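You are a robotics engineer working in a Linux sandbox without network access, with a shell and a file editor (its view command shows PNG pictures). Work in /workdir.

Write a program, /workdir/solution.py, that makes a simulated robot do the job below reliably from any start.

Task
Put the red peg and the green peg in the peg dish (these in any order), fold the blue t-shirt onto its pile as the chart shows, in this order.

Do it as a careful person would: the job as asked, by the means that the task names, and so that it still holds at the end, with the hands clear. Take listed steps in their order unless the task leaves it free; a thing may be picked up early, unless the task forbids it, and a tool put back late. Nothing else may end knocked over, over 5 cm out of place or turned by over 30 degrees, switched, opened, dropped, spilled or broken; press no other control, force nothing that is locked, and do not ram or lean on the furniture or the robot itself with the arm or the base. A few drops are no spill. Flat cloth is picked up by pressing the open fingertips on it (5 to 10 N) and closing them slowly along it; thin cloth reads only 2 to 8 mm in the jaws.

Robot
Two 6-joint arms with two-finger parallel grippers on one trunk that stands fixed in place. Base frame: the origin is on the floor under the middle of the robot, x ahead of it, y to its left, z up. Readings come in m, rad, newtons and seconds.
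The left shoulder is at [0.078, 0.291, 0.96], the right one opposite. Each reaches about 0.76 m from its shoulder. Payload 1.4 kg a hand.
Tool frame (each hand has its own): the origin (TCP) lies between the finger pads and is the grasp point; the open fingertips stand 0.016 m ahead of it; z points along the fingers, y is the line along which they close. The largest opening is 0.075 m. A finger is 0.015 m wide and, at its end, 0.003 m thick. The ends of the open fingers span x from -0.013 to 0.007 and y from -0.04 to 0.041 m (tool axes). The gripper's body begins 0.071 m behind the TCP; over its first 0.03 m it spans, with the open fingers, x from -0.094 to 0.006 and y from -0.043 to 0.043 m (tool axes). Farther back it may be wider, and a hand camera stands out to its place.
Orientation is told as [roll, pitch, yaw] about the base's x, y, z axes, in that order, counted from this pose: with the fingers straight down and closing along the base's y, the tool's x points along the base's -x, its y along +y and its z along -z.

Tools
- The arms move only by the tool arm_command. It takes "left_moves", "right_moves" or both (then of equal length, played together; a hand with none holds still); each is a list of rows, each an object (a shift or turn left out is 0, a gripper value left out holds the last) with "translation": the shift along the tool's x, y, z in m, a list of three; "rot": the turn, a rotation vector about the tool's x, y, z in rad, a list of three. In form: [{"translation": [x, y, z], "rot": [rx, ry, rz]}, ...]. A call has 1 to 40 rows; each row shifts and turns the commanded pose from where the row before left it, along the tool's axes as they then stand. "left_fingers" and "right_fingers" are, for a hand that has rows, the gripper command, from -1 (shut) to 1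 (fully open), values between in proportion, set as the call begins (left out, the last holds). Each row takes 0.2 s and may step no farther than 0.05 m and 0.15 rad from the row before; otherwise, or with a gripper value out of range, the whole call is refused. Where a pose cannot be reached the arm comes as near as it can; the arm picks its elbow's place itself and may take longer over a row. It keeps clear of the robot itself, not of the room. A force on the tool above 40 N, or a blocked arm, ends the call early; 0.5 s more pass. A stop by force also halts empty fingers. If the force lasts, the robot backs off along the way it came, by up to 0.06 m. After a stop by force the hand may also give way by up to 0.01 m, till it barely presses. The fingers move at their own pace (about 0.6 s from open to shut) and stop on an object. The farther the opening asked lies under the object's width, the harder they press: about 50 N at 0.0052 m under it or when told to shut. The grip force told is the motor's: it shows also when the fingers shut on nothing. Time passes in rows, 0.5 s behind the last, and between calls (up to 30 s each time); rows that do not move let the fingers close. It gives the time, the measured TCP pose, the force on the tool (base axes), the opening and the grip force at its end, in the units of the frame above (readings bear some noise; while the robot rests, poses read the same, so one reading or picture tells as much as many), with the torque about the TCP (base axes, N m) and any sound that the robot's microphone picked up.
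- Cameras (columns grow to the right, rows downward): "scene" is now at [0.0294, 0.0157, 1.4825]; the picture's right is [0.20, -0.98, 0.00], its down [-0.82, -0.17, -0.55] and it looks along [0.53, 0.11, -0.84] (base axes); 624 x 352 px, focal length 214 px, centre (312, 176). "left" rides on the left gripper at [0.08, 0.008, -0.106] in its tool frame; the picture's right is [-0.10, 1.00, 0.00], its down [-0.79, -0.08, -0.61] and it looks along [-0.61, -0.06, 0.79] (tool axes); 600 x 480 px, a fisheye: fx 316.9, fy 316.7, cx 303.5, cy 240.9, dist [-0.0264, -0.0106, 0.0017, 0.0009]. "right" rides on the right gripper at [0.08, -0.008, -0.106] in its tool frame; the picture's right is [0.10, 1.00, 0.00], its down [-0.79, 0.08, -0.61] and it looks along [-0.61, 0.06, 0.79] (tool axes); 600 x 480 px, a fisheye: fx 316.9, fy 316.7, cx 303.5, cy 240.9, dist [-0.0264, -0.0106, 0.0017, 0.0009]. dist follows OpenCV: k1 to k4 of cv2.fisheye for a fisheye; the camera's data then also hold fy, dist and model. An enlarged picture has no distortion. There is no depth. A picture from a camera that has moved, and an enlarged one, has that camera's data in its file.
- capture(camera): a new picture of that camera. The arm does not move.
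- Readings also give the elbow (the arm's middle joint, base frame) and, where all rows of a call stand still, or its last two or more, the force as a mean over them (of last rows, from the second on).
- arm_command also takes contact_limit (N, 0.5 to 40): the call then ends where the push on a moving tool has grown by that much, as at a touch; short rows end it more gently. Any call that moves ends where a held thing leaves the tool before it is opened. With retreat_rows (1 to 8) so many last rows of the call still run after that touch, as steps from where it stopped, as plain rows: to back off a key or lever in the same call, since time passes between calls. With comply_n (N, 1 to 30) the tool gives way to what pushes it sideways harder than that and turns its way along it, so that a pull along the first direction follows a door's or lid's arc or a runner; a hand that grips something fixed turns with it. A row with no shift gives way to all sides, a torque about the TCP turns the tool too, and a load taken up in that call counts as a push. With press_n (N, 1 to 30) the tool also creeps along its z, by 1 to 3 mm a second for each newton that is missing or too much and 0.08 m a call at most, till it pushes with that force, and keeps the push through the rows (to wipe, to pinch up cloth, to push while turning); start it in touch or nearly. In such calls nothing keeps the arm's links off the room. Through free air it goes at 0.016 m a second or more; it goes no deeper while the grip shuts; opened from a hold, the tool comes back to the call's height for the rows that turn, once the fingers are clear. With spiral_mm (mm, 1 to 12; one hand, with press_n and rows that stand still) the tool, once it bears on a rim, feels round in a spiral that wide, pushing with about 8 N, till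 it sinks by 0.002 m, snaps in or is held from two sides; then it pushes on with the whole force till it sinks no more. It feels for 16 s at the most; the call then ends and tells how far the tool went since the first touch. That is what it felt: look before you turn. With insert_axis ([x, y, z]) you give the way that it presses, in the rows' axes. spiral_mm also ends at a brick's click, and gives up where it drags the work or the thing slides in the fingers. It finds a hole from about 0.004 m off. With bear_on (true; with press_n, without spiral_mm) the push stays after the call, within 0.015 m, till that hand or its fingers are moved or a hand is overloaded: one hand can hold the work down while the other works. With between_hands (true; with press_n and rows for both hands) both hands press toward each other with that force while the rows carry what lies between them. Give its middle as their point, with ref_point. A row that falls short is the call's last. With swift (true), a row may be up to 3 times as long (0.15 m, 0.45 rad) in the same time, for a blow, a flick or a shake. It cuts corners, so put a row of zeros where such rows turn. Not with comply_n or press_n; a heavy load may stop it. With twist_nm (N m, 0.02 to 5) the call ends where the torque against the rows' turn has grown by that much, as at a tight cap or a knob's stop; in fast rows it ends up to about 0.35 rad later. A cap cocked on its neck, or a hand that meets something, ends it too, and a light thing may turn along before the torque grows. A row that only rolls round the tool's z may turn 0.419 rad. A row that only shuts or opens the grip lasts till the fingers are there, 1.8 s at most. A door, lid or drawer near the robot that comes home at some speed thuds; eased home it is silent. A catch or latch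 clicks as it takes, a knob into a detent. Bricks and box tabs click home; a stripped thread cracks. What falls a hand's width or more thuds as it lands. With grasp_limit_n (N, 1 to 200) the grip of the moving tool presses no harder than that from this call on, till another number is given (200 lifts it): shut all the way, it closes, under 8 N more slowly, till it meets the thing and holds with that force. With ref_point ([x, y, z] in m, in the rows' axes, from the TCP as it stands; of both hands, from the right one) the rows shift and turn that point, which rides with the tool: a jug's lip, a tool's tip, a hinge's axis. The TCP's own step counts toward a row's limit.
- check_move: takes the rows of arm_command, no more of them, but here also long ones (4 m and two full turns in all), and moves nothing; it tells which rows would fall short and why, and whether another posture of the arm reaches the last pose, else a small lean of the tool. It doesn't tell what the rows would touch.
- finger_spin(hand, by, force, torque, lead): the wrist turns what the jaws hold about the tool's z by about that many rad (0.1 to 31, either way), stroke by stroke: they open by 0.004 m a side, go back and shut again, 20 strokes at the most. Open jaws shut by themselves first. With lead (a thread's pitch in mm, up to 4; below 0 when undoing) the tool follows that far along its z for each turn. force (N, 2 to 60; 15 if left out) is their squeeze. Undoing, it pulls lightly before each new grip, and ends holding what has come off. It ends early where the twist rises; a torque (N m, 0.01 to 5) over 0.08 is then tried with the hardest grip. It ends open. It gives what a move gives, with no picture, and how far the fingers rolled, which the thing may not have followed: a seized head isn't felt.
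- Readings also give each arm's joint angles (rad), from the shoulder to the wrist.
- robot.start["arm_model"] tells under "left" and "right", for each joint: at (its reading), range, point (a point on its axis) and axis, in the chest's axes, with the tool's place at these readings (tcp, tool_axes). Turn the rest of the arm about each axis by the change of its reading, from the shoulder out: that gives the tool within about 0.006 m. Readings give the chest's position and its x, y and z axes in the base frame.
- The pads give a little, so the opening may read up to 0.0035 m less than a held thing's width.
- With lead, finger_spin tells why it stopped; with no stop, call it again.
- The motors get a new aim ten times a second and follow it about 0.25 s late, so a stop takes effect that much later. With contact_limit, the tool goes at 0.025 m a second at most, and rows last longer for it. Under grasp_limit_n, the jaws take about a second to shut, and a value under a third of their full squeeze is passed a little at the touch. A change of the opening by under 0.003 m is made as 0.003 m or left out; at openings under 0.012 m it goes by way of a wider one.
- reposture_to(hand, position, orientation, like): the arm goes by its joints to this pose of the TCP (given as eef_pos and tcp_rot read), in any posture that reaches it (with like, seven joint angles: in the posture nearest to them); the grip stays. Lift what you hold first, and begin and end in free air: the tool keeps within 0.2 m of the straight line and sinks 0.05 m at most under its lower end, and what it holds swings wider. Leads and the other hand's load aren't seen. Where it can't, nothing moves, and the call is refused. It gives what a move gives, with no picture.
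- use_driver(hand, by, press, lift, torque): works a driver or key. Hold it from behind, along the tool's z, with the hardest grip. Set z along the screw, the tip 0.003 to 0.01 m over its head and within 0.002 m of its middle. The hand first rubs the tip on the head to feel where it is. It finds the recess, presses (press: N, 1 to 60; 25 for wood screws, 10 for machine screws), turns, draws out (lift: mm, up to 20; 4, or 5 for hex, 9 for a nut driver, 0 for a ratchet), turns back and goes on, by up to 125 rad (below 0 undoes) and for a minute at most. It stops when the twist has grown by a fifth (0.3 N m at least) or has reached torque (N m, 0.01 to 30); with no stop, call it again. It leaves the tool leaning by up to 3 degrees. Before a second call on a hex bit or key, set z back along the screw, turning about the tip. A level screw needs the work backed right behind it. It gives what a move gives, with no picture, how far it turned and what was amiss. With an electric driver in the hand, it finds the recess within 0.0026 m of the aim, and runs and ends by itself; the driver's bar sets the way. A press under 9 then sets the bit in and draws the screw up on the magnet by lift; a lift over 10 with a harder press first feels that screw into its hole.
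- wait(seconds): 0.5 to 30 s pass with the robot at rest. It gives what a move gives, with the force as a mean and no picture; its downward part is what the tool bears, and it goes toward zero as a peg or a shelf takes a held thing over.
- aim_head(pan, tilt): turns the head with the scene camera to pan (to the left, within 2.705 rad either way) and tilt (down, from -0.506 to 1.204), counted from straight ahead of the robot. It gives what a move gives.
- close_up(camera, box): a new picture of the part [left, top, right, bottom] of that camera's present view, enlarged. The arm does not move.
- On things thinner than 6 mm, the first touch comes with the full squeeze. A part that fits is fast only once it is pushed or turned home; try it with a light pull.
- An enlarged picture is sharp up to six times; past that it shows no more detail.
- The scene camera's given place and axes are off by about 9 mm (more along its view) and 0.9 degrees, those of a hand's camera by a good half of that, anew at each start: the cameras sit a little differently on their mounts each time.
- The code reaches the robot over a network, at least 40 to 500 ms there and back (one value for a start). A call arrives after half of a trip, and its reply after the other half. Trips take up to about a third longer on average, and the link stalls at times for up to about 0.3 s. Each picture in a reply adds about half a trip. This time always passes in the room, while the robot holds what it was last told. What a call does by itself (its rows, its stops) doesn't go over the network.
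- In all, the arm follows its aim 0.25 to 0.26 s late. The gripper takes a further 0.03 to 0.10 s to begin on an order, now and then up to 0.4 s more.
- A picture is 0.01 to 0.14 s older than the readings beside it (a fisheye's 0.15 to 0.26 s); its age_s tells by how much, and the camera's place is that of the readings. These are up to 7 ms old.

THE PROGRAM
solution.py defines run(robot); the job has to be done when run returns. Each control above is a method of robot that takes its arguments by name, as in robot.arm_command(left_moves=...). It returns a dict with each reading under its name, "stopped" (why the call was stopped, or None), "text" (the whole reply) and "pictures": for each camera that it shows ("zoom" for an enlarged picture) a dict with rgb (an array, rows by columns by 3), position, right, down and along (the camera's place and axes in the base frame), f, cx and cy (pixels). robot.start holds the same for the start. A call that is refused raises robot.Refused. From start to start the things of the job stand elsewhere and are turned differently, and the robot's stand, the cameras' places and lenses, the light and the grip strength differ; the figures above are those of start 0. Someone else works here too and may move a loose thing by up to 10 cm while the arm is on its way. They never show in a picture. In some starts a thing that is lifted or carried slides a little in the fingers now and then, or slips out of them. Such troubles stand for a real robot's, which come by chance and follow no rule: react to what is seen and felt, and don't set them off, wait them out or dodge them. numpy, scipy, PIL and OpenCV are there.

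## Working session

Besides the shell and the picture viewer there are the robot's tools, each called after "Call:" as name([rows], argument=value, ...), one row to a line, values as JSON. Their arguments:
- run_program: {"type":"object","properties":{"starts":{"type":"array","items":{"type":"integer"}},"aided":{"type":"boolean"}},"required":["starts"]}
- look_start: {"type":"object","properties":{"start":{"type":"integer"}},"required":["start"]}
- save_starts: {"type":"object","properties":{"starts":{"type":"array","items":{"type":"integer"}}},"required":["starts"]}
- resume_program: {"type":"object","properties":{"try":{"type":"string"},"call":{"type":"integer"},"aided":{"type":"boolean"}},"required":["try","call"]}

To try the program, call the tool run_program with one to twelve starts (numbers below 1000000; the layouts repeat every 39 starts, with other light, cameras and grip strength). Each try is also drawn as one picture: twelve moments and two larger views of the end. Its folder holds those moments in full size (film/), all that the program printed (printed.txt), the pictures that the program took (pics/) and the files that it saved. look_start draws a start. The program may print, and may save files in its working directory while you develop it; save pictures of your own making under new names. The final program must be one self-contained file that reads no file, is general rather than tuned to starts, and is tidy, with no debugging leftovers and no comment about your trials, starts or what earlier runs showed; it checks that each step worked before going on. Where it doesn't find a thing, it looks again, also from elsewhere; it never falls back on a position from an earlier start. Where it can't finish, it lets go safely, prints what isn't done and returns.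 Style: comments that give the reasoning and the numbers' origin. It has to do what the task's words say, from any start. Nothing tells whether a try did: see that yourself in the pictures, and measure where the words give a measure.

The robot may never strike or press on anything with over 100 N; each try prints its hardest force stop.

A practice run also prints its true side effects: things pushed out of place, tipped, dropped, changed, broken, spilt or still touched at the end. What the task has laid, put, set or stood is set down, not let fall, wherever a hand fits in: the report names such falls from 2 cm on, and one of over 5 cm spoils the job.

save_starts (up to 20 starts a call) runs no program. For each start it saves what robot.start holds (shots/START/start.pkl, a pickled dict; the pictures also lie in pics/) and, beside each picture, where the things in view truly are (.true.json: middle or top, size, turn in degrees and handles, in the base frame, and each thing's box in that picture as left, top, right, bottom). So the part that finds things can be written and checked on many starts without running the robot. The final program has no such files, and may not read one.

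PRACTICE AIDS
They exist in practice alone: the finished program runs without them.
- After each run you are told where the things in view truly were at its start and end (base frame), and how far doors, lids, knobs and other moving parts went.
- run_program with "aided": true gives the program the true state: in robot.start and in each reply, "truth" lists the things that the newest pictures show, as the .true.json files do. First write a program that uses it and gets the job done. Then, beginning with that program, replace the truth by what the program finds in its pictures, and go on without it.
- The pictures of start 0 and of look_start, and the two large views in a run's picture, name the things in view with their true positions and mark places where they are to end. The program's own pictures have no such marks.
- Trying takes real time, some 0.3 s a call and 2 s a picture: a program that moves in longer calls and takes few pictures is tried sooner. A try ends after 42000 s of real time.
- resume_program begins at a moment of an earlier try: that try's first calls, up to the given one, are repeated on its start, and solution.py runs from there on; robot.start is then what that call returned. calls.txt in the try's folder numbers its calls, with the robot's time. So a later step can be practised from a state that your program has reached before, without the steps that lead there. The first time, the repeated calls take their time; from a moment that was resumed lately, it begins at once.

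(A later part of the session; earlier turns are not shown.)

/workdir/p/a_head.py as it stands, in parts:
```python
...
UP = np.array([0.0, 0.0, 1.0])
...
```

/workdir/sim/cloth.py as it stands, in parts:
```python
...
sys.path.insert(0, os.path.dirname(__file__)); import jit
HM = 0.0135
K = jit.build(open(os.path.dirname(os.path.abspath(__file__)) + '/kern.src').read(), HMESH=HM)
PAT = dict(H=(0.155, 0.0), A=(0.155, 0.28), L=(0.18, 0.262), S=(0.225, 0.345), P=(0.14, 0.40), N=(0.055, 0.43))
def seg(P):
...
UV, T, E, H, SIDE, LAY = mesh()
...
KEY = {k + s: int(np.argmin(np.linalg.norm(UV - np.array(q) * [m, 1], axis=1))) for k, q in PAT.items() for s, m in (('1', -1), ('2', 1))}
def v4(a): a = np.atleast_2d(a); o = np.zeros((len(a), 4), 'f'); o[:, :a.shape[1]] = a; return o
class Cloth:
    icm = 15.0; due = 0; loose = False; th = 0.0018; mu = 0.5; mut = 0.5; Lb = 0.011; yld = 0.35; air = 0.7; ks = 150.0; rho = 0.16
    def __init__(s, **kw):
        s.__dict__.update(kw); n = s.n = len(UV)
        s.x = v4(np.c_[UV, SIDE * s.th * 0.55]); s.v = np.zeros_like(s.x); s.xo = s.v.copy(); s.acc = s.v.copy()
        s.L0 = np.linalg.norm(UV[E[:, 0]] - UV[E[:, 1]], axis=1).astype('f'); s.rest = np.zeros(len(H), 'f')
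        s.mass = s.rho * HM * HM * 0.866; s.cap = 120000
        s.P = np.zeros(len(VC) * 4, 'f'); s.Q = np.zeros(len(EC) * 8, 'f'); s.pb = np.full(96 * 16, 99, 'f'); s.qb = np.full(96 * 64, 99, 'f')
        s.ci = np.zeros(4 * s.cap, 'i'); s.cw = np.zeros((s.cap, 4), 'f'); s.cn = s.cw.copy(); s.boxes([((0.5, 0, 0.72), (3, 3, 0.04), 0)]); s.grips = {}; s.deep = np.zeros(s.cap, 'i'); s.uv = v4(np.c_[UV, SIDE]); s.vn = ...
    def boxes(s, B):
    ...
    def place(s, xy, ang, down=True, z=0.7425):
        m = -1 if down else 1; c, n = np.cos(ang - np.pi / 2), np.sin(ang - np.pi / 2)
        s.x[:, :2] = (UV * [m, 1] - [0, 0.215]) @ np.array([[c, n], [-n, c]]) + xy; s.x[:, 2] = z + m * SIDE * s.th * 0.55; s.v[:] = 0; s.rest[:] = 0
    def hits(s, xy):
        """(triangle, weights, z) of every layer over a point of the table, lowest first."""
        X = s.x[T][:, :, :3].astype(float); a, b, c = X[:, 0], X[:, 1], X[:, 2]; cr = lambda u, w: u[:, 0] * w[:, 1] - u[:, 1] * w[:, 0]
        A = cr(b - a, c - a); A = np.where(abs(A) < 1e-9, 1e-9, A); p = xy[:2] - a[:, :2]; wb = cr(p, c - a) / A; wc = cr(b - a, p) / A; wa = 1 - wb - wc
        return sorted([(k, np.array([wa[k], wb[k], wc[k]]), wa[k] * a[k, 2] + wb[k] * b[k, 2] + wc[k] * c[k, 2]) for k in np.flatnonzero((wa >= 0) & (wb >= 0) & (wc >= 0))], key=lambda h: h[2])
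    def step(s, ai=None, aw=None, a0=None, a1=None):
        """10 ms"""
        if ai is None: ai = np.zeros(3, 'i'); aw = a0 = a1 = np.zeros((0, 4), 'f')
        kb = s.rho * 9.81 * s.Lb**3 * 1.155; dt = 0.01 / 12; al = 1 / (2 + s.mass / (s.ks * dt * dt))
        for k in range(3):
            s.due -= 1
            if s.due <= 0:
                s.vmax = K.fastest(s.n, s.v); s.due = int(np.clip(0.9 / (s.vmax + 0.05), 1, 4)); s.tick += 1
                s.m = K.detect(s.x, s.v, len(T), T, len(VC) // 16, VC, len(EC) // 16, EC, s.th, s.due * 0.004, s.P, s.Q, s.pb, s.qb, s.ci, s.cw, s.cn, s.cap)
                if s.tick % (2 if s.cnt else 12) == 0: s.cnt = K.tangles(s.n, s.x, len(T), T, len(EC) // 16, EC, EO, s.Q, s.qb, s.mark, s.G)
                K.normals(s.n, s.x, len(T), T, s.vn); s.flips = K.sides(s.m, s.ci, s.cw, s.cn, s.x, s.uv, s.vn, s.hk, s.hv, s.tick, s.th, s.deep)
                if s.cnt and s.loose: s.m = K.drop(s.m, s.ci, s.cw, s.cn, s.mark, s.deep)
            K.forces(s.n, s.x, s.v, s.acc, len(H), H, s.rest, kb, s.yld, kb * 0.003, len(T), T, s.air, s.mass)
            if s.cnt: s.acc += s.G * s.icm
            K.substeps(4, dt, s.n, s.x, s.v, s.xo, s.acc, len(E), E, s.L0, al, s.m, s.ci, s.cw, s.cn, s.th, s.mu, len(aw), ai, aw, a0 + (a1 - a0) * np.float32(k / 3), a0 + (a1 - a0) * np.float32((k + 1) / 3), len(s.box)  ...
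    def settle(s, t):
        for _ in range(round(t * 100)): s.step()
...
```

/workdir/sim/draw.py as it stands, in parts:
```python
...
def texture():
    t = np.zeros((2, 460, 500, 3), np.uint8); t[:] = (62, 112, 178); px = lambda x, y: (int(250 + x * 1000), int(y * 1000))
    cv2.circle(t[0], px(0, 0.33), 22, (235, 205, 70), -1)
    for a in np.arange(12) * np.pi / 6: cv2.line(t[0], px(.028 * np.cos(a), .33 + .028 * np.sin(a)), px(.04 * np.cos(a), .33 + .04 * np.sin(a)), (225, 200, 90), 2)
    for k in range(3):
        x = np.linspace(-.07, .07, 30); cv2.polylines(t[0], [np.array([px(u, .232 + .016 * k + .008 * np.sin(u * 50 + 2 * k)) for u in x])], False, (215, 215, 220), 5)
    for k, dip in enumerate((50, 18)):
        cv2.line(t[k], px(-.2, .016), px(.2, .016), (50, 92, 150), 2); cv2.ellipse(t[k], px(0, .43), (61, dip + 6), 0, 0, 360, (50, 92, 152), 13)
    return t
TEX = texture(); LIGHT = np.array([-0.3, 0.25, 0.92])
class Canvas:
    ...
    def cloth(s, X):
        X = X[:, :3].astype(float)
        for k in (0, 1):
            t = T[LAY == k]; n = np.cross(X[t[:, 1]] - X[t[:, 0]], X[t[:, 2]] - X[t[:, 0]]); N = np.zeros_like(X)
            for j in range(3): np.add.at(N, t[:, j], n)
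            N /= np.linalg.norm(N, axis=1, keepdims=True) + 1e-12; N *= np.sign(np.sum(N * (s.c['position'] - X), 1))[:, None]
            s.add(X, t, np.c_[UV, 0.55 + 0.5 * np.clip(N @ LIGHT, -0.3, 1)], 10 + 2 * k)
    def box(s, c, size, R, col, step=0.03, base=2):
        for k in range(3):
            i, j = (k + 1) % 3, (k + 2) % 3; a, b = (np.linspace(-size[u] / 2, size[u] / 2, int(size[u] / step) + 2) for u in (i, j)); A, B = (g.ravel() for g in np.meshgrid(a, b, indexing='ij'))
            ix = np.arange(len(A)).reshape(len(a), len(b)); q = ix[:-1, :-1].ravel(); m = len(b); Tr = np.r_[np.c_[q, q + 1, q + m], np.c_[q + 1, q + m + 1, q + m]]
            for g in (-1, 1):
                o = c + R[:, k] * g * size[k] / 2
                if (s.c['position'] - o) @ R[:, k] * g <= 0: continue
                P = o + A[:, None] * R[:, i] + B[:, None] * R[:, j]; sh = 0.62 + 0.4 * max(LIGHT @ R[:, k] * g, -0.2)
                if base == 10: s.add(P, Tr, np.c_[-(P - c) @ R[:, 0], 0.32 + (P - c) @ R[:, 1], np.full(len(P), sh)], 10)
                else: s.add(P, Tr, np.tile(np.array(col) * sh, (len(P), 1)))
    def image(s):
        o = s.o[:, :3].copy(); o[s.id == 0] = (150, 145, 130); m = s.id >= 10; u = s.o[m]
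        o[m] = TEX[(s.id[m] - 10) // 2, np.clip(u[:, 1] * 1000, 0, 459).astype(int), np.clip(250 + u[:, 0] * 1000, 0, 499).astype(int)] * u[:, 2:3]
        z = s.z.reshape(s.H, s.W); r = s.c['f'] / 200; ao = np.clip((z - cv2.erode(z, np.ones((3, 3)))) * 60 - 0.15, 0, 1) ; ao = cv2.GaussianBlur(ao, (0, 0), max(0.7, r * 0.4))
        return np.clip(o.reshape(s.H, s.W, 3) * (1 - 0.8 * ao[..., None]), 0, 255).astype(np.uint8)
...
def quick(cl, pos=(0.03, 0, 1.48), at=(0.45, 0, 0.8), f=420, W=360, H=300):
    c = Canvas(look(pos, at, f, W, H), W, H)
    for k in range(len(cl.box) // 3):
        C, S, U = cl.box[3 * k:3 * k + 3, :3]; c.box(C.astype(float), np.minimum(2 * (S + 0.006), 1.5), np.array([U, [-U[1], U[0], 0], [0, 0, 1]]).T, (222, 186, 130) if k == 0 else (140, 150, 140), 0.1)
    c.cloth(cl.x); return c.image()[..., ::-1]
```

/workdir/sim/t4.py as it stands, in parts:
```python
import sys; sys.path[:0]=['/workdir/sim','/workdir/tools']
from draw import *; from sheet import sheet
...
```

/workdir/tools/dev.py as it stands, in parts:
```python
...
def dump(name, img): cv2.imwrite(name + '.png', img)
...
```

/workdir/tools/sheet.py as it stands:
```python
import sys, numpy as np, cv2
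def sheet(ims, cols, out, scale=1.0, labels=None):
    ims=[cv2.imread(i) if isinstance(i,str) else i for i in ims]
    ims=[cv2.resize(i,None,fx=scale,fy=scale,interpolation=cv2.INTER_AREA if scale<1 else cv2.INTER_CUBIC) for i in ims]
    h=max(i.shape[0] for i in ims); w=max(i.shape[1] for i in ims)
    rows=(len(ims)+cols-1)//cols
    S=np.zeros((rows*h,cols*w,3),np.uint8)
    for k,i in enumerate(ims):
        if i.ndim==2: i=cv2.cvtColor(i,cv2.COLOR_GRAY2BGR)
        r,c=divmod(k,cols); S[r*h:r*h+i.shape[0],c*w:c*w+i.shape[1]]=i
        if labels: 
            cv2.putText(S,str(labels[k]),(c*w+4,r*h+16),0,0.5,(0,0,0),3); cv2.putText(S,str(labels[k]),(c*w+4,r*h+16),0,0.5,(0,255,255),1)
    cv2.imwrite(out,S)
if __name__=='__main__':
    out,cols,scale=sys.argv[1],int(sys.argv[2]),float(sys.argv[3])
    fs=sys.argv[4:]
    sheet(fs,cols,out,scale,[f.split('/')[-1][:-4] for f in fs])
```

View /workdir/view/a.png

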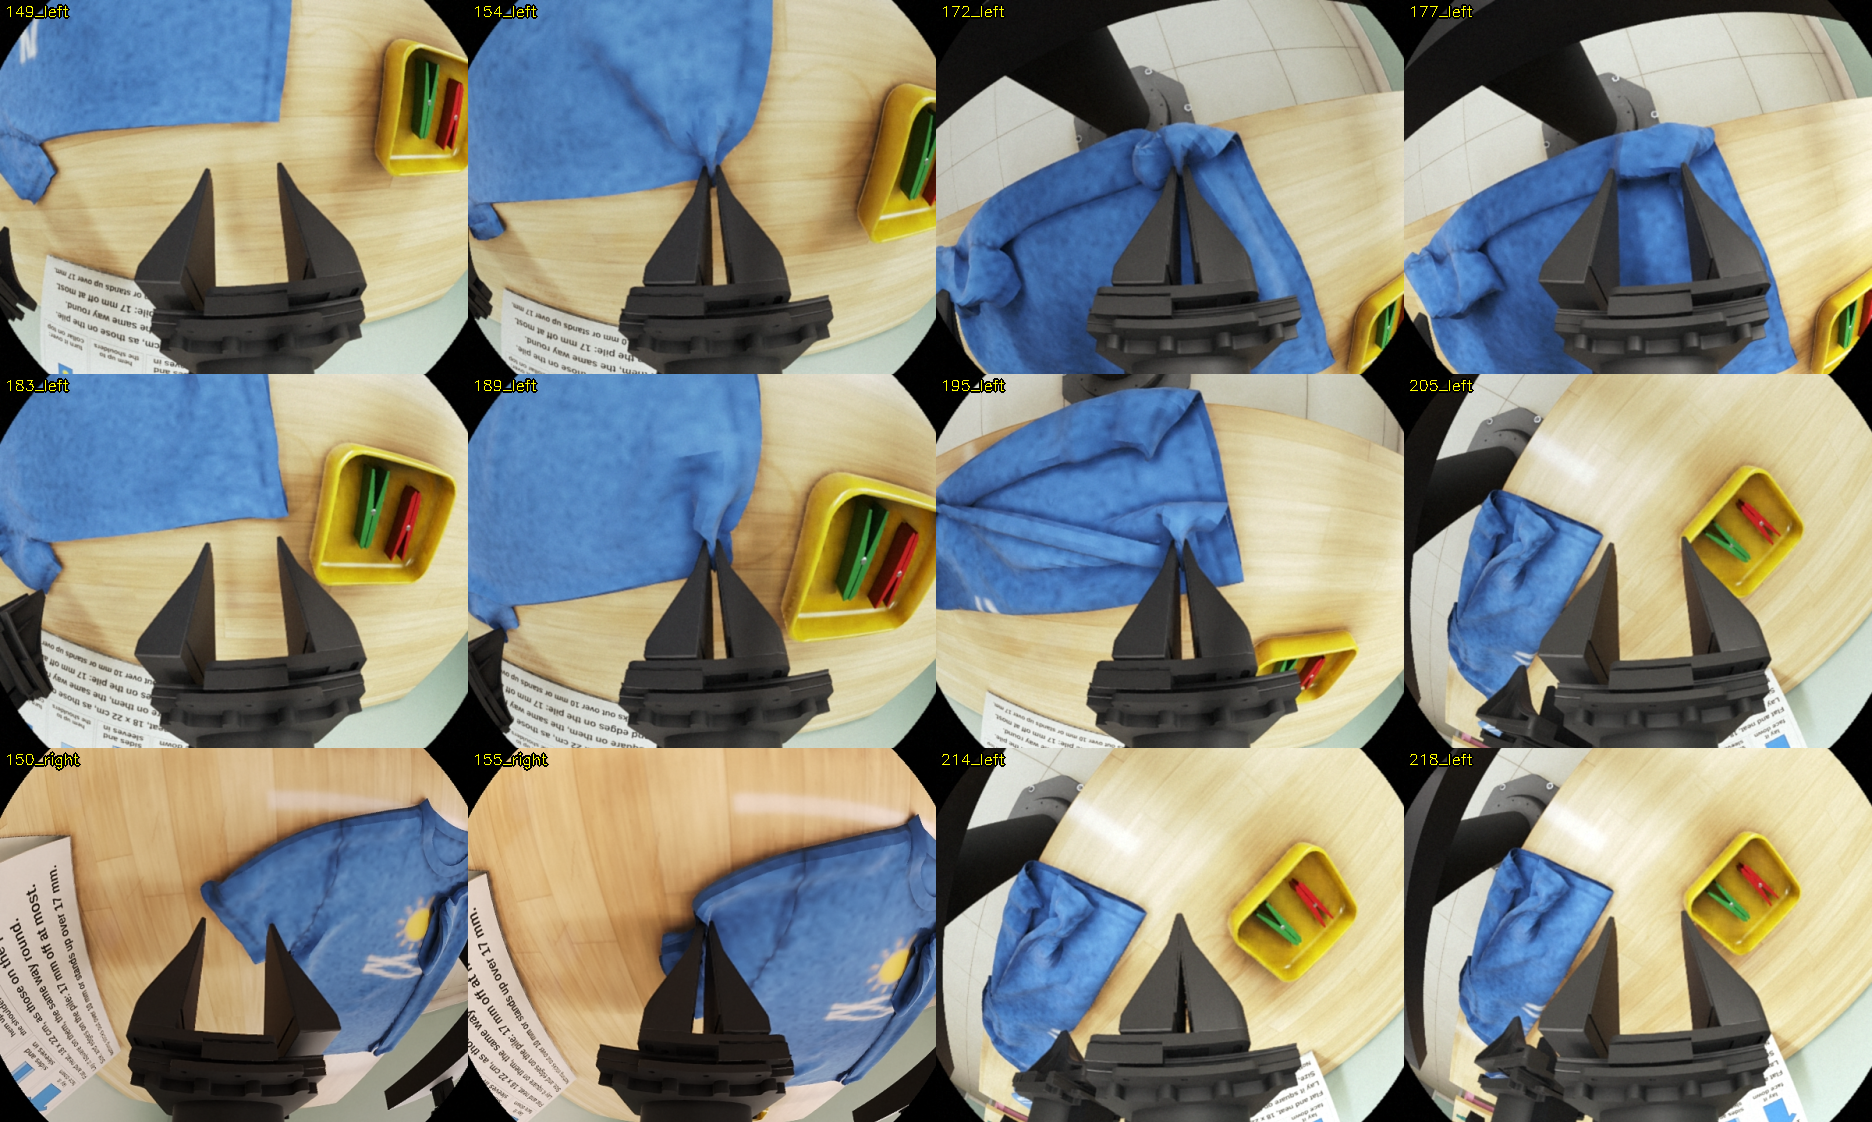

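```bash
cd /workdir; python - <<'E'
import re
s=open('sim/cloth.py').read()
s=s.replace("HM = 0.0135","HM = float(os.environ.get('HM', 0.016))")
s=s.replace("PAT = dict(H=(0.155, 0.0), A=(0.155, 0.28), L=(0.18, 0.262), S=(0.225, 0.345), P=(0.14, 0.40), N=(0.055, 0.43))","PAT = dict(H=(0.148, 0.0), A=(0.15, 0.255), L=(0.19, 0.235), S=(0.245, 0.313), P=(0.137, 0.39), N=(0.054, 0.43))")
s=s.replace("th = 0.0018; mu = 0.5; mut = 0.5; Lb = 0.011; yld = 0.35","th = 0.0016; mu = 0.5; mut = 0.4; Lb = 0.017; yld = 0.3")
old=s[s.index("            K.forces(s.n"):s.index("    def settle")]
new='''            for j in (2 * k, 2 * k + 1):
                K.forces(s.n, s.x, s.v, s.acc, len(H), H, s.rest, kb, s.yld, kb * 0.002, len(T), T, s.air, s.mass)
                if s.cnt: s.acc += s.G * s.icm
                K.substeps(2, dt, s.n, s.x, s.v, s.xo, s.acc, len(E), E, s.L0, al, s.m, s.ci, s.cw, s.cn, s.th, s.mu, len(aw), ai, aw, a0 + (a1 - a0) * np.float32(j / 6), a0 + (a1 - a0) * np.float32((j + 1) / 6), len(s.box) // 3, s.box, s.push, s.mut, s.deep)
'''
s=s.replace(old,new); open('sim/cloth.py','w').write(s)
s=open('sim/draw.py').read()
s=s.replace("px(0, 0.33), 22","px(0, 0.305), 21").replace(".33 + .0",".305 + .0").replace(".232 + .016 * k",".215 + .016 * k").replace("0.32 + (P - c)","0.313 + (P - c)")
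open('sim/draw.py','w').write(s)
E
cat > sim/lab.py <<'E'
# bench: kinematic pinches on the local cloth
import sys, copy, pickle, time; sys.path.insert(0, '/workdir/sim')
from draw import *
from scipy.spatial.transform import Rotation as Rot
np.set_printoptions(precision=3, suppress=True, linewidth=200)
Z = 0.74; UP = np.array([0, 0, 1.])
def axes(closing, tilt=0.0):
    y = np.array([np.cos(closing), np.sin(closing), 0]); t = np.cross(y, UP); z = np.sin(tilt) * t - np.cos(tilt) * UP
    return np.c_[np.cross(y, z), y, z]
def grab(cl, tip, R, w, gather=0.75):
    us = np.linspace(-0.5, 0.5, 11) * w; on = [u for u in us if cl.hits(tip + u * R[:, 1])]
    if len(on) < 3: return None
    ai, aw, a, b, nl = [], [], [], [], []; span = (on[-1] - on[0]) * gather
    for f in (-1, -0.45, 0.45, 1):
        for dx in (-0.003, 0.003):
            o = tip + ((on[0] + on[-1]) / 2 + f * span * 0.48) * R[:, 1] + dx * R[:, 0]; hit = cl.hits(o); nl.append(len(hit))
            for j, (t, wt, z) in enumerate(hit):
                ai.append(T[t]); aw.append([*wt, 0.3]); a.append(R.T @ (np.r_[o[:2], z] - tip)); b.append([dx, np.sign(f) * (j + 0.55) * cl.th, -0.003 - (1 - abs(f)) * span / 2])
    return dict(ai=np.array(ai), aw=np.array(aw), a=np.array(a), b=np.array(b), w0=w, w=min(0.0015 * np.mean(nl), 0.011))
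class Lab:
    def __init__(s, **kw): s.cl = Cloth(**kw); s.H = {}; s.ims = []; s.at = (0.42, 0, 0.76)
    def _run(s, new, t):
        n = max(1, round(t * 100)); P = lambda H, p, R, k: p + (H['a'] + (H['b'] - H['a']) * [k, k, np.sqrt(max(0, 1 - (1 - k) ** 2))]) @ R.T
        ai = np.ascontiguousarray(np.concatenate([H['ai'] for H in s.H.values()]).ravel(), 'i'); aw = v4(np.concatenate([H['aw'] for H in s.H.values()]))
        def at(f):
            o = []
            for h, H in s.H.items():
                p, R, k = new.get(h, H['st']); p0, R0, k0 = H['st']
                o.append(P(H, p0 + (p - p0) * f, Rot.from_rotvec(Rot.from_matrix(R @ R0.T).as_rotvec() * f).as_matrix() @ R0, k0 + (k - k0) * f))
            return v4(np.concatenate(o))
        a0 = at(0)
        for i in range(n): a1 = at((i + 1) / n); s.cl.step(ai, aw, a0, a1); a0 = a1
        for h in new: s.H[h]['st'] = new[h]
    def pinch(s, picks, w=0.04, level=Z):
        for h, (xy, c, *t) in picks.items():
            tip = np.r_[xy[:2], level + 0.001]; R = axes(c, *t); s.H[h] = grab(s.cl, tip, R, w); s.H[h]['st'] = (tip, R, 0.0)
        s._run({h: (*s.H[h]['st'][:2], 1.0) for h in picks}, 0.5)
    def tip(s, h): return s.H[h]['st'][0].copy()
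    def move(s, tracks, speed=0.2, turn={}):
        n = len(next(iter(tracks.values())))
        for i in range(n):
            new = {h: (np.array(tr[i], float), Rot.from_rotvec(np.array(turn.get(h, (0, 0, 0.))) / n).as_matrix() @ s.H[h]['st'][1], 1.0) for h, tr in tracks.items()}
            s._run(new, max(0.2, max(np.linalg.norm(new[h][0] - s.tip(h)) for h in tracks) / speed))
    def wait(s, t): s._run({}, t) if s.H else s.cl.settle(t)
    def open(s, *hs, t=0.8):
        for h in hs or list(s.H): s.H.pop(h)
        s.wait(t)
    def snap(s, tag='', pos=None, at=None):
        at = np.array(at or s.at); im = quick(s.cl, at + (pos if pos is not None else (-0.4, 0, 0.72)), at, 480, 310, 270).copy(); cv2.putText(im, str(tag), (3, 12), 0, 0.4, (0, 0, 0)); s.ims.append(im)
    def key(s, k): return s.cl.x[KEY[k], :3].astype(float)
    def save(s, f): pickle.dump((s.cl.x, s.cl.rest), open(f'/tmp/{f}.pk', 'wb'))
    def load(s, f): s.cl.x[:], s.cl.rest[:] = pickle.load(open(f'/tmp/{f}.pk', 'rb')); s.cl.v[:] = 0; s.H = {}
def sheet(ims, cols=6, f='/workdir/view/a.png'):
    ims = ims + [ims[0] * 0] * (-len(ims) % cols); cv2.imwrite(f, np.vstack([np.hstack(ims[k:k + cols]) for k in range(0, len(ims), cols)]))
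E
cat > sim/t1.py <<'E'
from lab import *
ims=[]
for kw in (dict(Lb=0.014), dict(Lb=0.017), dict(Lb=0.02)):
    t=time.time(); L=Lab(**kw); L.ims=ims; L.cl.place((0.38,0),-np.pi/2,False); L.wait(0.2); L.snap(kw)
    h=L.key('H1') if L.key('H1')[0]>.4 else L.key('H2'); S=L.key('S1') if L.key('S1')[0]>.4 else L.key('S2')
    L.pinch({0:(h+[-.015,-.025,0],np.pi/2),1:(S+[-.035,-.0,0],0.)})
    d=np.linalg.norm(L.tip(0)-L.tip(1))/2-0.0
    L.move({0:[L.tip(0)+UP*.18,[.62,d,1.16]],1:[L.tip(1)+UP*.18,[.62,-d,1.16]]},.4); L.wait(1); L.snap('hang',at=(.6,0,1.0),pos=(-.57,0,.48))
    tr={}
    for k,hold,y in ((0,.127,d),(1,.2,-d)):
        tr[k]=[[.38+o,y,Z+z] for o,z in [(0.255, 0.255 + hold), (0.23, 0.215 + hold), (-0.02, 0.07 + hold), (-.1, hold -.08)]]
    L.move(tr,.3); L.wait(.5); L.snap('lay')
    L.move({0:[[.30,d,Z+.03],[.32,d,Z+.006]],1:[[.36,-d,Z+.06],[.39,-d,Z+.006]]},.15); L.open(); L.snap('open')
    L.snap('side',pos=(0,.6,.12)); L.snap('top',pos=(-.01,0,.8)); print(len(UV),time.time()-t,L.cl.x[:,2].max(),L.cl.cnt, L.cl.vmax)
sheet(ims)
E
cd sim; python t1.py
```

```text
1252 3.198737859725952 0.7709267 0 0.03596791625022888
1252 3.1315674781799316 0.7712159 0 0.026757394894957542
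1252 3.039449453353882 0.7704204 0 0.03268855810165405
```

View /workdir/view/a.png

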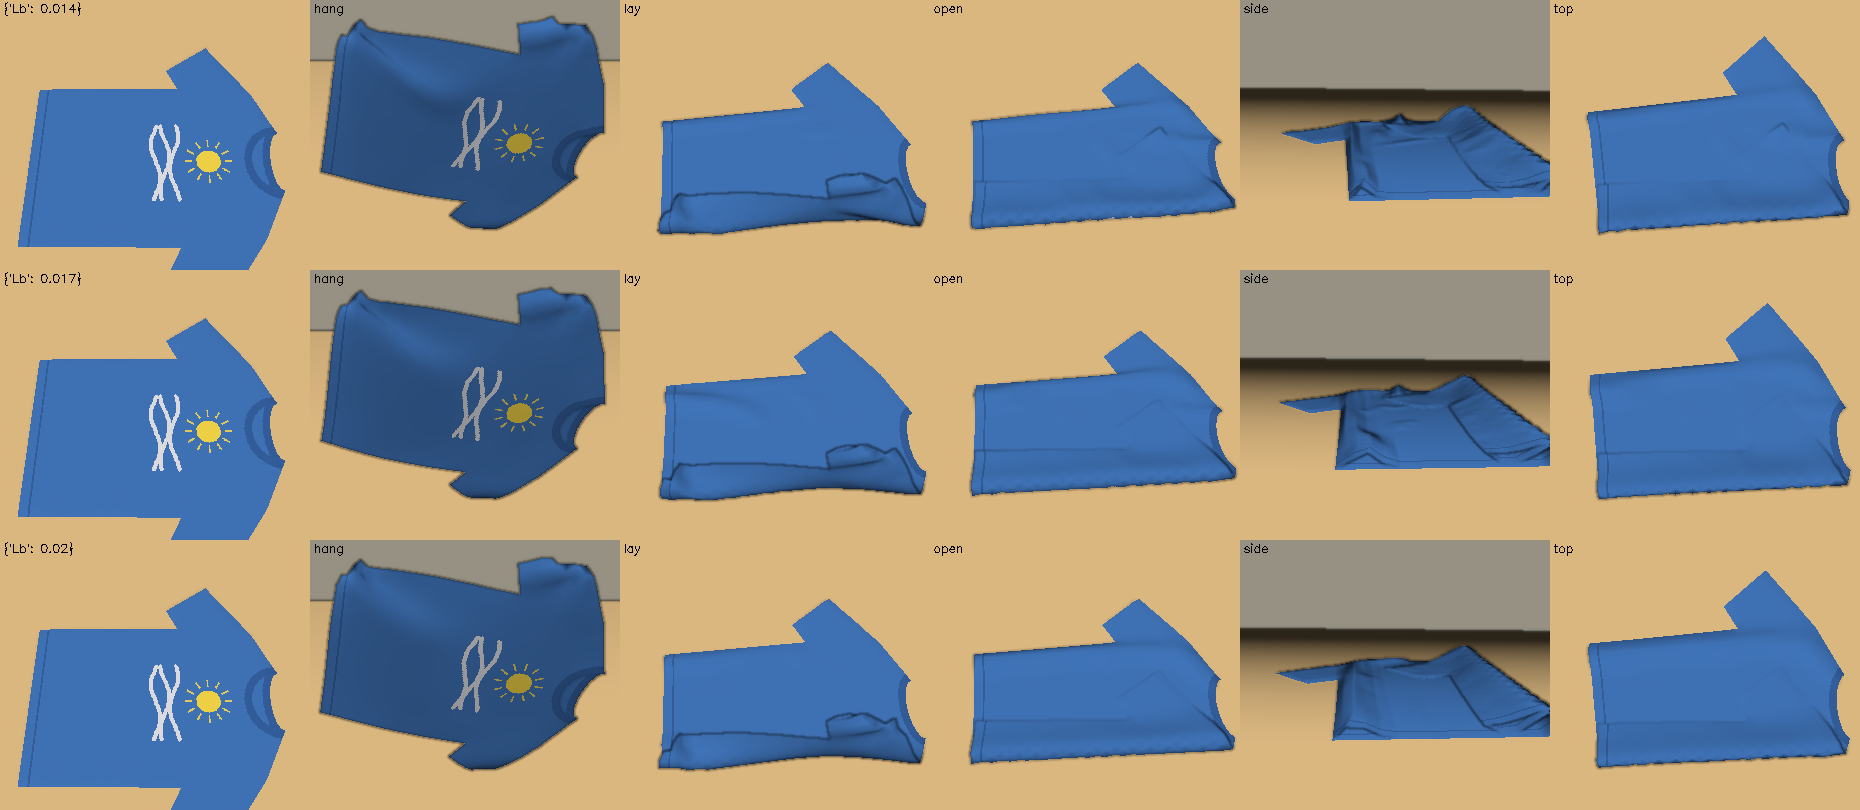

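```bash
cd /workdir; grep -h "TRUE" runs/015_start19/log.txt | cut -c1-330; ls runs/015_start19/film; python tools/sheet.py view/a.png 4 0.7 runs/015_start19/film/*.png
```

```text
   # TRUE seen {'own_corners': [[0.491, 0.173, 0.742], [0.277, 0.215, 0.749], [0.31, -0.132, 0.745], [0.551, -0.153, 0.744]], 'neck': [0.301, -0.215, 0.742], 'lies_open': 0.74, 'top_z': 0.769} tips [0.163 0.474 1.024] [ 0.162 -0.474  1.022]
   # TRUE hung {'own_corners': [[0.657, 0.172, 1.165], [0.66, 0.208, 0.852], [0.618, -0.053, 0.748], [0.664, -0.162, 1.165]], 'neck': [0.645, -0.16, 0.948], 'lies_open': 0.13, 'top_z': 1.183} tips [0.651 0.175 1.158] [ 0.641 -0.161  1.162]
   # TRUE seen {'own_corners': [[0.284, 0.188, 0.78], [0.503, 0.232, 0.743], [0.576, -0.068, 0.741], [0.279, -0.144, 0.829]], 'neck': [0.378, -0.157, 0.742], 'lies_open': 0.72, 'top_z': 0.859} tips [0.274 0.188 0.791] [ 0.267 -0.132  0.855]
   # TRUE down {'own_corners': [[0.269, 0.132, 0.755], [0.48, 0.241, 0.742], [0.576, -0.068, 0.741], [0.321, -0.088, 0.794]], 'neck': [0.378, -0.157, 0.742], 'lies_open': 0.72, 'top_z': 0.815} tips [0.257 0.132 0.764] [ 0.3   -0.075  0.811]
   # TRUE seen {'own_corners': [[0.268, 0.147, 0.756], [0.482, 0.241, 0.742], [0.576, -0.068, 0.741], [0.344, -0.088, 0.758]], 'neck': [0.378, -0.157, 0.743], 'lies_open': 0.74, 'top_z': 0.797} tips [0.163 0.473 1.022] [ 0.163 -0.475  1.002]
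   # TRUE down {'own_corners': [[0.266, 0.169, 0.746], [0.332, 0.202, 0.751], [0.269, -0.088, 0.744], [0.314, -0.092, 0.758]], 'neck': [0.407, -0.15, 0.763], 'lies_open': 0.39, 'top_z': 0.781} tips [0.317 0.19  0.758] [ 0.274 -0.085  0.746]
   # TRUE seen {'own_corners': [[0.262, 0.169, 0.746], [0.302, 0.21, 0.759], [0.208, -0.079, 0.7], [0.282, -0.101, 0.763]], 'neck': [0.376, -0.162, 0.764], 'lies_open': 0.41, 'top_z': 0.78} tips [0.162 0.471 1.026] [ 0.166 -0.477  1.003]
00_0s.png
01_18s.png
02_35s.png
03_57s.png
04_74s.png
05_92s.png
06_109s.png
07_134s.png
08_158s.png
09_188s.png
10_221s.png
11_252s.png
```

View /workdir/view/a.png

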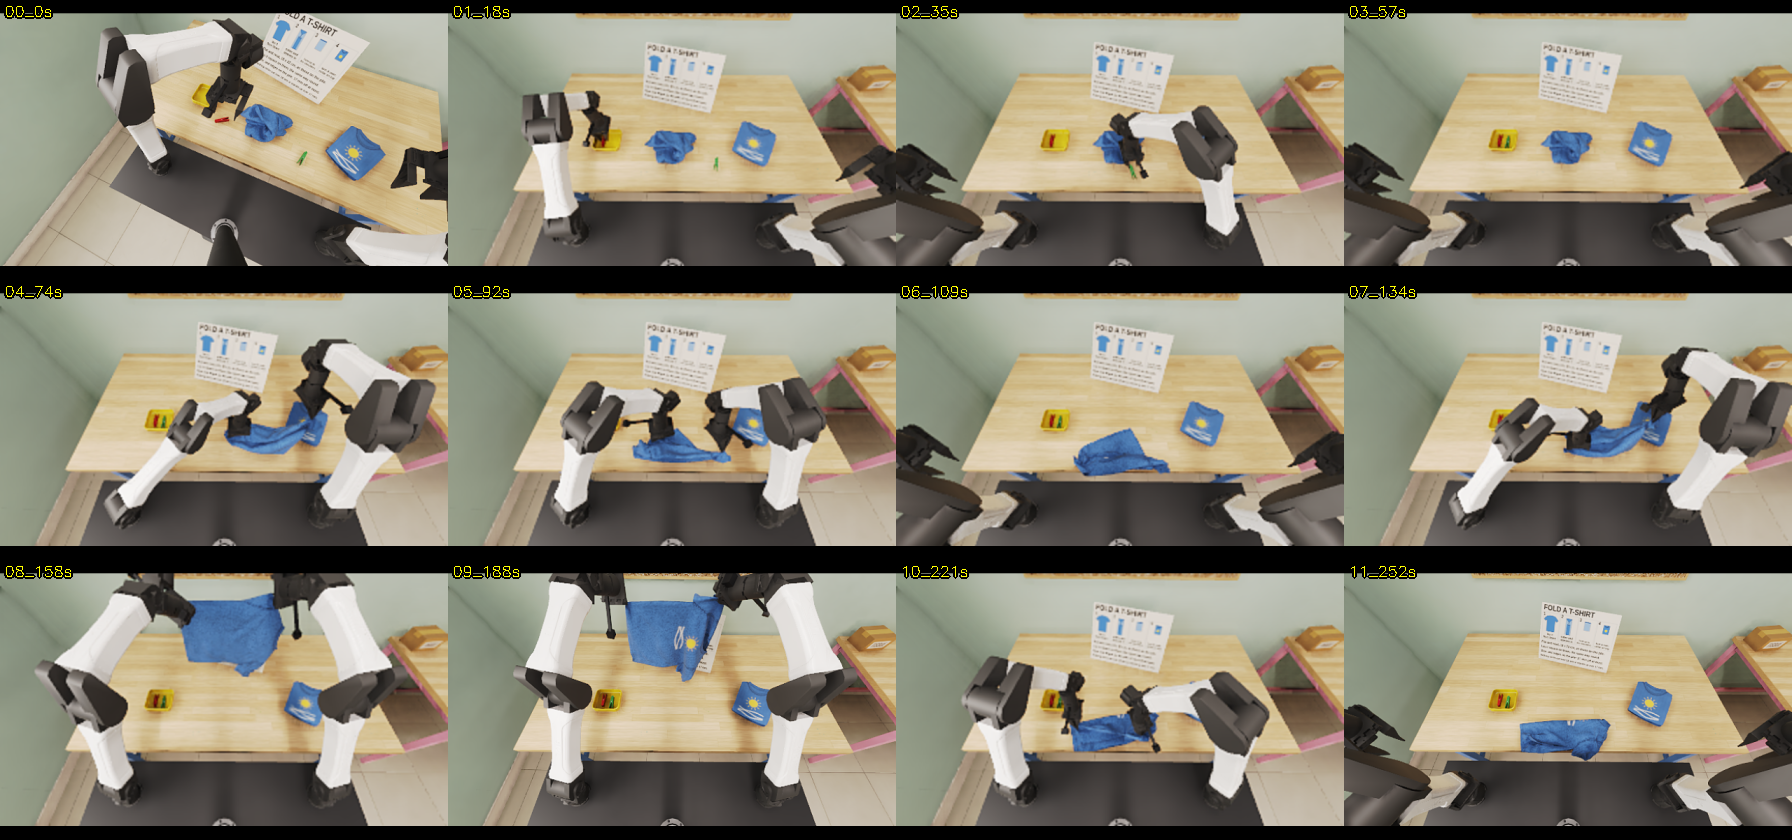

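```bash
cd /workdir; python - <<'E'
s=open('sim/kern.src').read()
s=s.replace("L0: F, al: float, m: int","L0: F, al: float, alc: float, m: int")
s=s.replace("""            d = d * ((1 - L0[e] / (_len(d) + 1e-9)) * al)
""","""            st = 1 - L0[e] / (_len(d) + 1e-9)
            d = d * (max(st, 0.0) * al + min(st, 0.0) * alc + min(st + 0.25, 0.0) * al * 0.5)
""")
open('sim/kern.src','w').write(s)
s=open('sim/cloth.py').read()
s=s.replace("s.L0, al, s.m","s.L0, al, 1 / (2 + s.mass / (s.kc * dt * dt)), s.m").replace("ks = 150.0;","ks = 300.0; kc = 10.0;")
open('sim/cloth.py','w').write(s)
E
cd sim; sed -i 's/for kw in (.*):/for kw in (dict(Lb=0.017,kc=10), dict(Lb=0.017,kc=2), dict(Lb=0.013,kc=4), dict(Lb=0.02,kc=4)):/' t1.py; python t1.py
```

```text
1252 3.817714214324951 0.7655678 3 0.032153766602277756
1252 3.0616750717163086 0.7621077 0 0.012576214037835598
1252 3.851519823074341 0.7690593 5 0.009261811152100563
1252 3.013901472091675 0.76520777 0 0.03191746398806572
```

View /workdir/view/a.png

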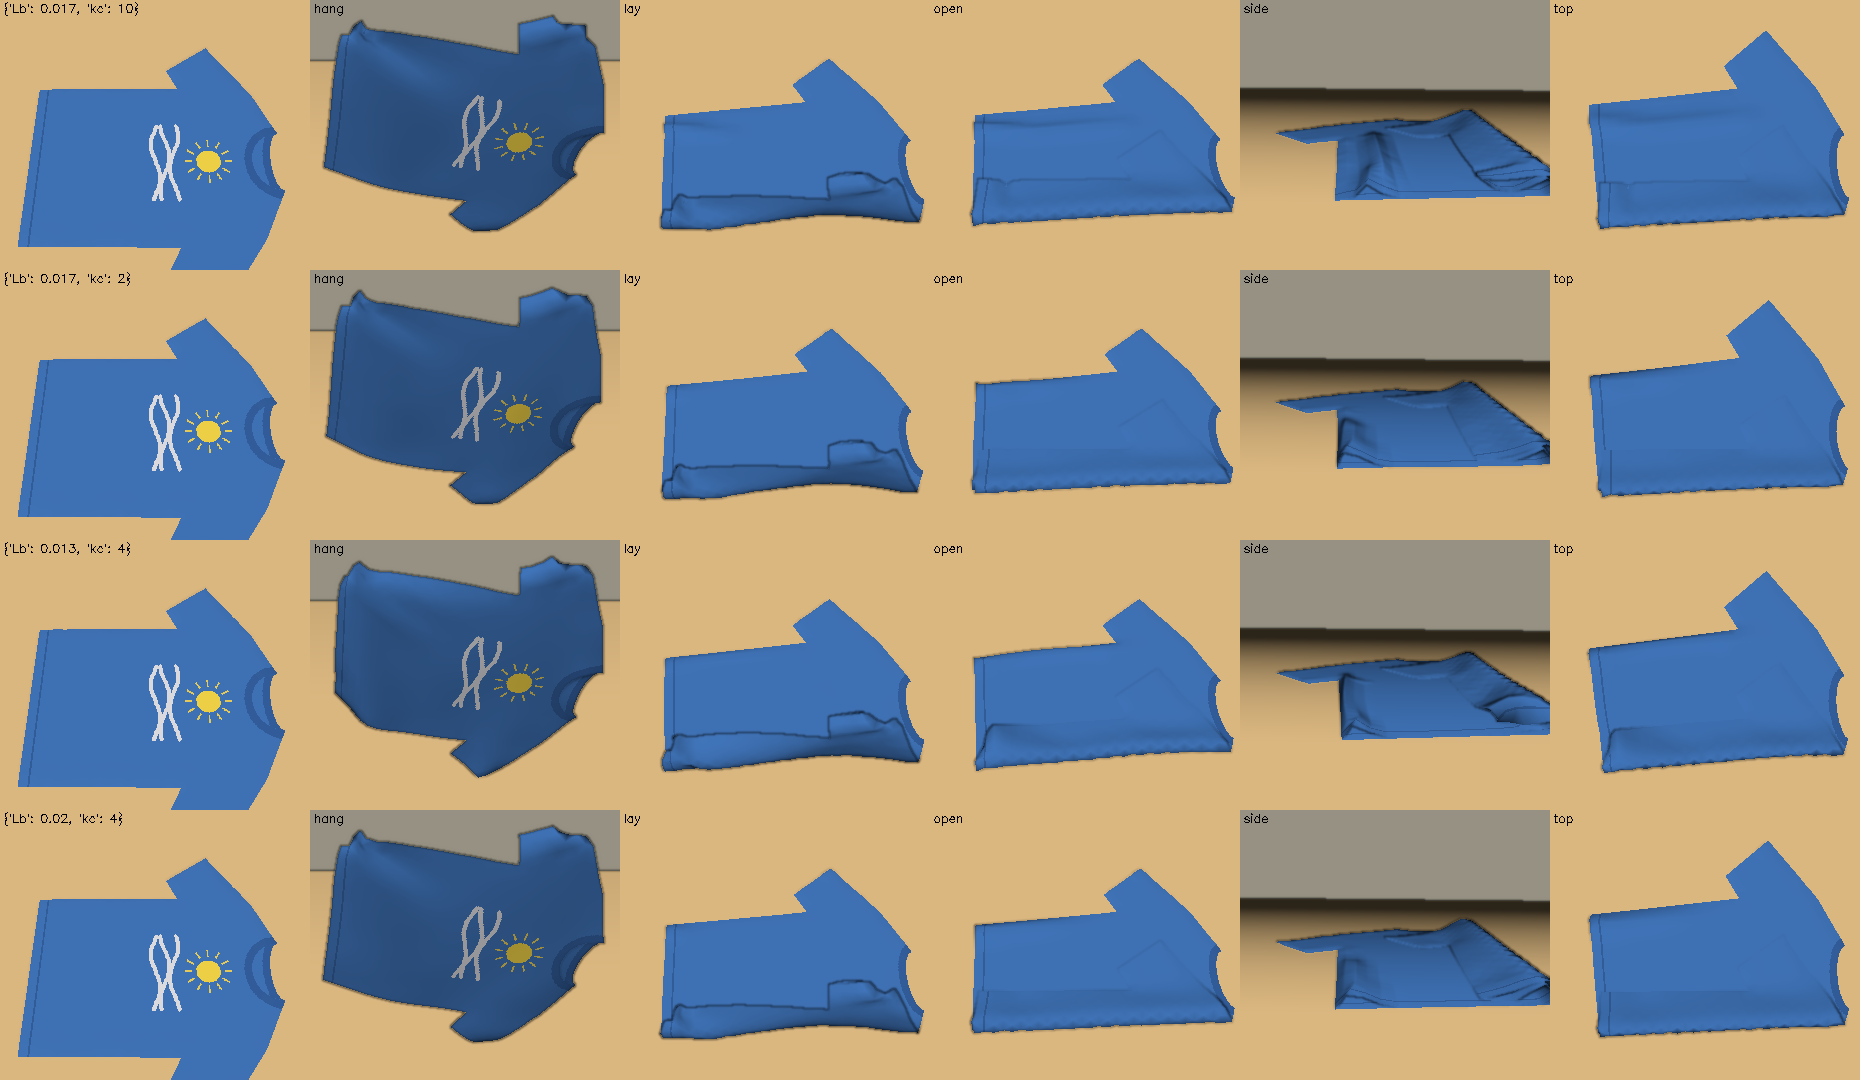

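```bash
cd /workdir/sim; sed -i 's/kc = 10.0;/kc = 5.0;/; s/Lb = 0.017;/Lb = 0.016;/' cloth.py; cat >> lab.py <<'E'
def topmap(cl, c=None):
    X = cl.x[:, :3].astype(float); c = X[:, :2].mean(0) if c is None else c; N = 400
    z = np.full(N * N, 9, 'f'); o = np.zeros((N * N, 4), 'f'); idb = np.zeros(N * N, 'i')
    for k in (0, 1): K.raster(int((LAY == k).sum()), np.ascontiguousarray(T[LAY == k]), v4(np.c_[(X[:, 1] - c[1]) / .002 + N / 2, (X[:, 0] - c[0]) / .002 + N / 2, 3 - X[:, 2]]), v4(UV), N, N, z, o, idb, 10 + 2 * k)
    m = idb.reshape(N, N); return m, 3 - z.reshape(N, N), o.reshape(N, N, 4)[..., :2], c + .002 * (np.stack(np.indices((N, N)), -1) - N / 2)
def judge(cl, level=Z, pile=None):
    m, z, uv, P = topmap(cl); p = P[m > 0]; (c, sz, a) = cv2.minAreaRect(p.astype('f')); a = np.radians(a) + (np.pi / 2 if sz[0] < sz[1] else 0); sz = np.sort(sz)
    r = f'box {sz[0]*1000:.0f}x{sz[1]*1000:.0f} fill {len(p)*4e-6/sz.prod():.2f} h {np.percentile(z[m>0]-level,[10,50,99])*1000//1}'
    if pile is not None:
        u = np.array([np.cos(pile[2]), np.sin(pile[2])]); q = (p - pile[:2]) @ np.array([[-u[1], u[0]], u]).T
        r += f' edges {((np.r_[-q.min(0), q.max(0)] - [.092, .112, .092, .112]) * 1000).round()}'
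    return r
def show(L, tag, level=Z, pile=None):
    c = L.cl.x[:, :3].mean(0).astype(float); c[2] = level; j = judge(L.cl, level, pile); print(tag, j, 'tangles', L.cl.cnt)
    m, z, uv, P = topmap(L.cl); im = quick(L.cl, c + (-.005, 0, .55), c, 480, 310, 270).copy(); cv2.putText(im, str(tag), (3, 12), 0, 0.4, (0, 0, 0)); cv2.putText(im, j[:44], (3, 262), 0, 0.36, (0, 0, 0)); L.ims.append(im)
E
python - <<'E'
s=open('/workdir/sim/draw.py').read()
s=s.replace("ao = np.clip((z - cv2.erode(z, np.ones((3, 3)))) * 60 - 0.15, 0, 1)","ao = np.clip(cv2.Laplacian(np.minimum(z, 3), cv2.CV_32F) * -160 - 0.03, 0, 1)")
s=s.replace("0.55 + 0.5 * np.clip(N @ LIGHT, -0.3, 1)","0.55 + 0.55 * np.clip(N @ LIGHT, -0.3, 1)").replace("LIGHT = np.array([-0.3, 0.25, 0.92])","LIGHT = np.array([-0.4, 0.45, 0.8])")
open('/workdir/sim/draw.py','w').write(s)
E
cat > t2.py <<'E'
from lab import *
X0=0.40
def W(b,a): return np.array([X0+b, 0.215-a])
def flap(L, sg, hem=(.133,.022), sl=(.225,.31), chem=np.pi/2, csl=np.pi/2, over=(0,0), fold=(.088,.088), arc=.7, w=.04):
    pts={0:hem,1:sl}; L.pinch({0:(W(sg*hem[0],hem[1]),chem),1:(W(sg*sl[0],sl[1]),csl)},w)
    tr={}
    for h,(b,a) in pts.items():
        f=b-fold[h]; tr[h]=[np.r_[W(sg*(fold[h]+f*np.cos(t)),a),Z+.008+min(arc*f,.1)*np.sin(t)] for t in (.5,1,1.5,2,2.5)]+[np.r_[W(sg*(fold[h]-f+.012-over[h]),a),Z+.012]]
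    L.move(tr,.2); L.wait(.3); L.open()
if __name__=='__main__':
  ims=[]
  for k,kw in enumerate([dict(),dict(hem=(.14,.02)),dict(hem=(.13,.015),chem=0.),dict(sl=(.17,.345)),dict(sl=(.15,.36),csl=0.),dict(hem=(.14,.02),fold=(.075,.09)),dict(hem=(.14,.02),w=.03),dict(hem=(.14,.02),fold=(.06,.09))]):
    L=Lab(); L.ims=ims; L.cl.place((X0,0),-np.pi/2,True); L.wait(0.2)
    flap(L,-1,**kw); flap(L,1,**kw); c=np.array([X0,0,Z]); L.snap(kw,at=c,pos=(-.3,0,.55)); L.snap('',at=c,pos=(0,.5,.25)); print(judge(L.cl)); L.save(f'strip{k}')
  sheet(ims,4)
E
time python t2.py
```

```text
Traceback (most recent call last):
  File "/workdir/sim/t2.py", line 14, in <module>
    flap(L,-1,**kw); flap(L,1,**kw); c=np.array([X0,0,Z]); L.snap(kw,at=c,pos=(-.3,0,.55)); L.snap('',at=c,pos=(0,.5,.25)); print(judge(L.cl)); L.save(f'strip{k}')
                                                           ~~~~~~^^^^^^^^^^^^^^^^^^^^^^^^^
  File "/workdir/sim/lab.py", line 49, in snap
    at = np.array(at or s.at); im = quick(s.cl, at + (pos if pos is not None else (-0.4, 0, 0.72)), at, 480, 310, 270).copy(); cv2.putText(im, str(tag), (3, 12), 0, 0.4, (0, 0, 0)); s.ims.append(im)
                  ^^^^^^^^^^
ValueError: The truth value of an array with more than one element is ambiguous. Use a.any() or a.all()

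real	0m4.111s
user	0m4.199s
sys	0m0.063s
```

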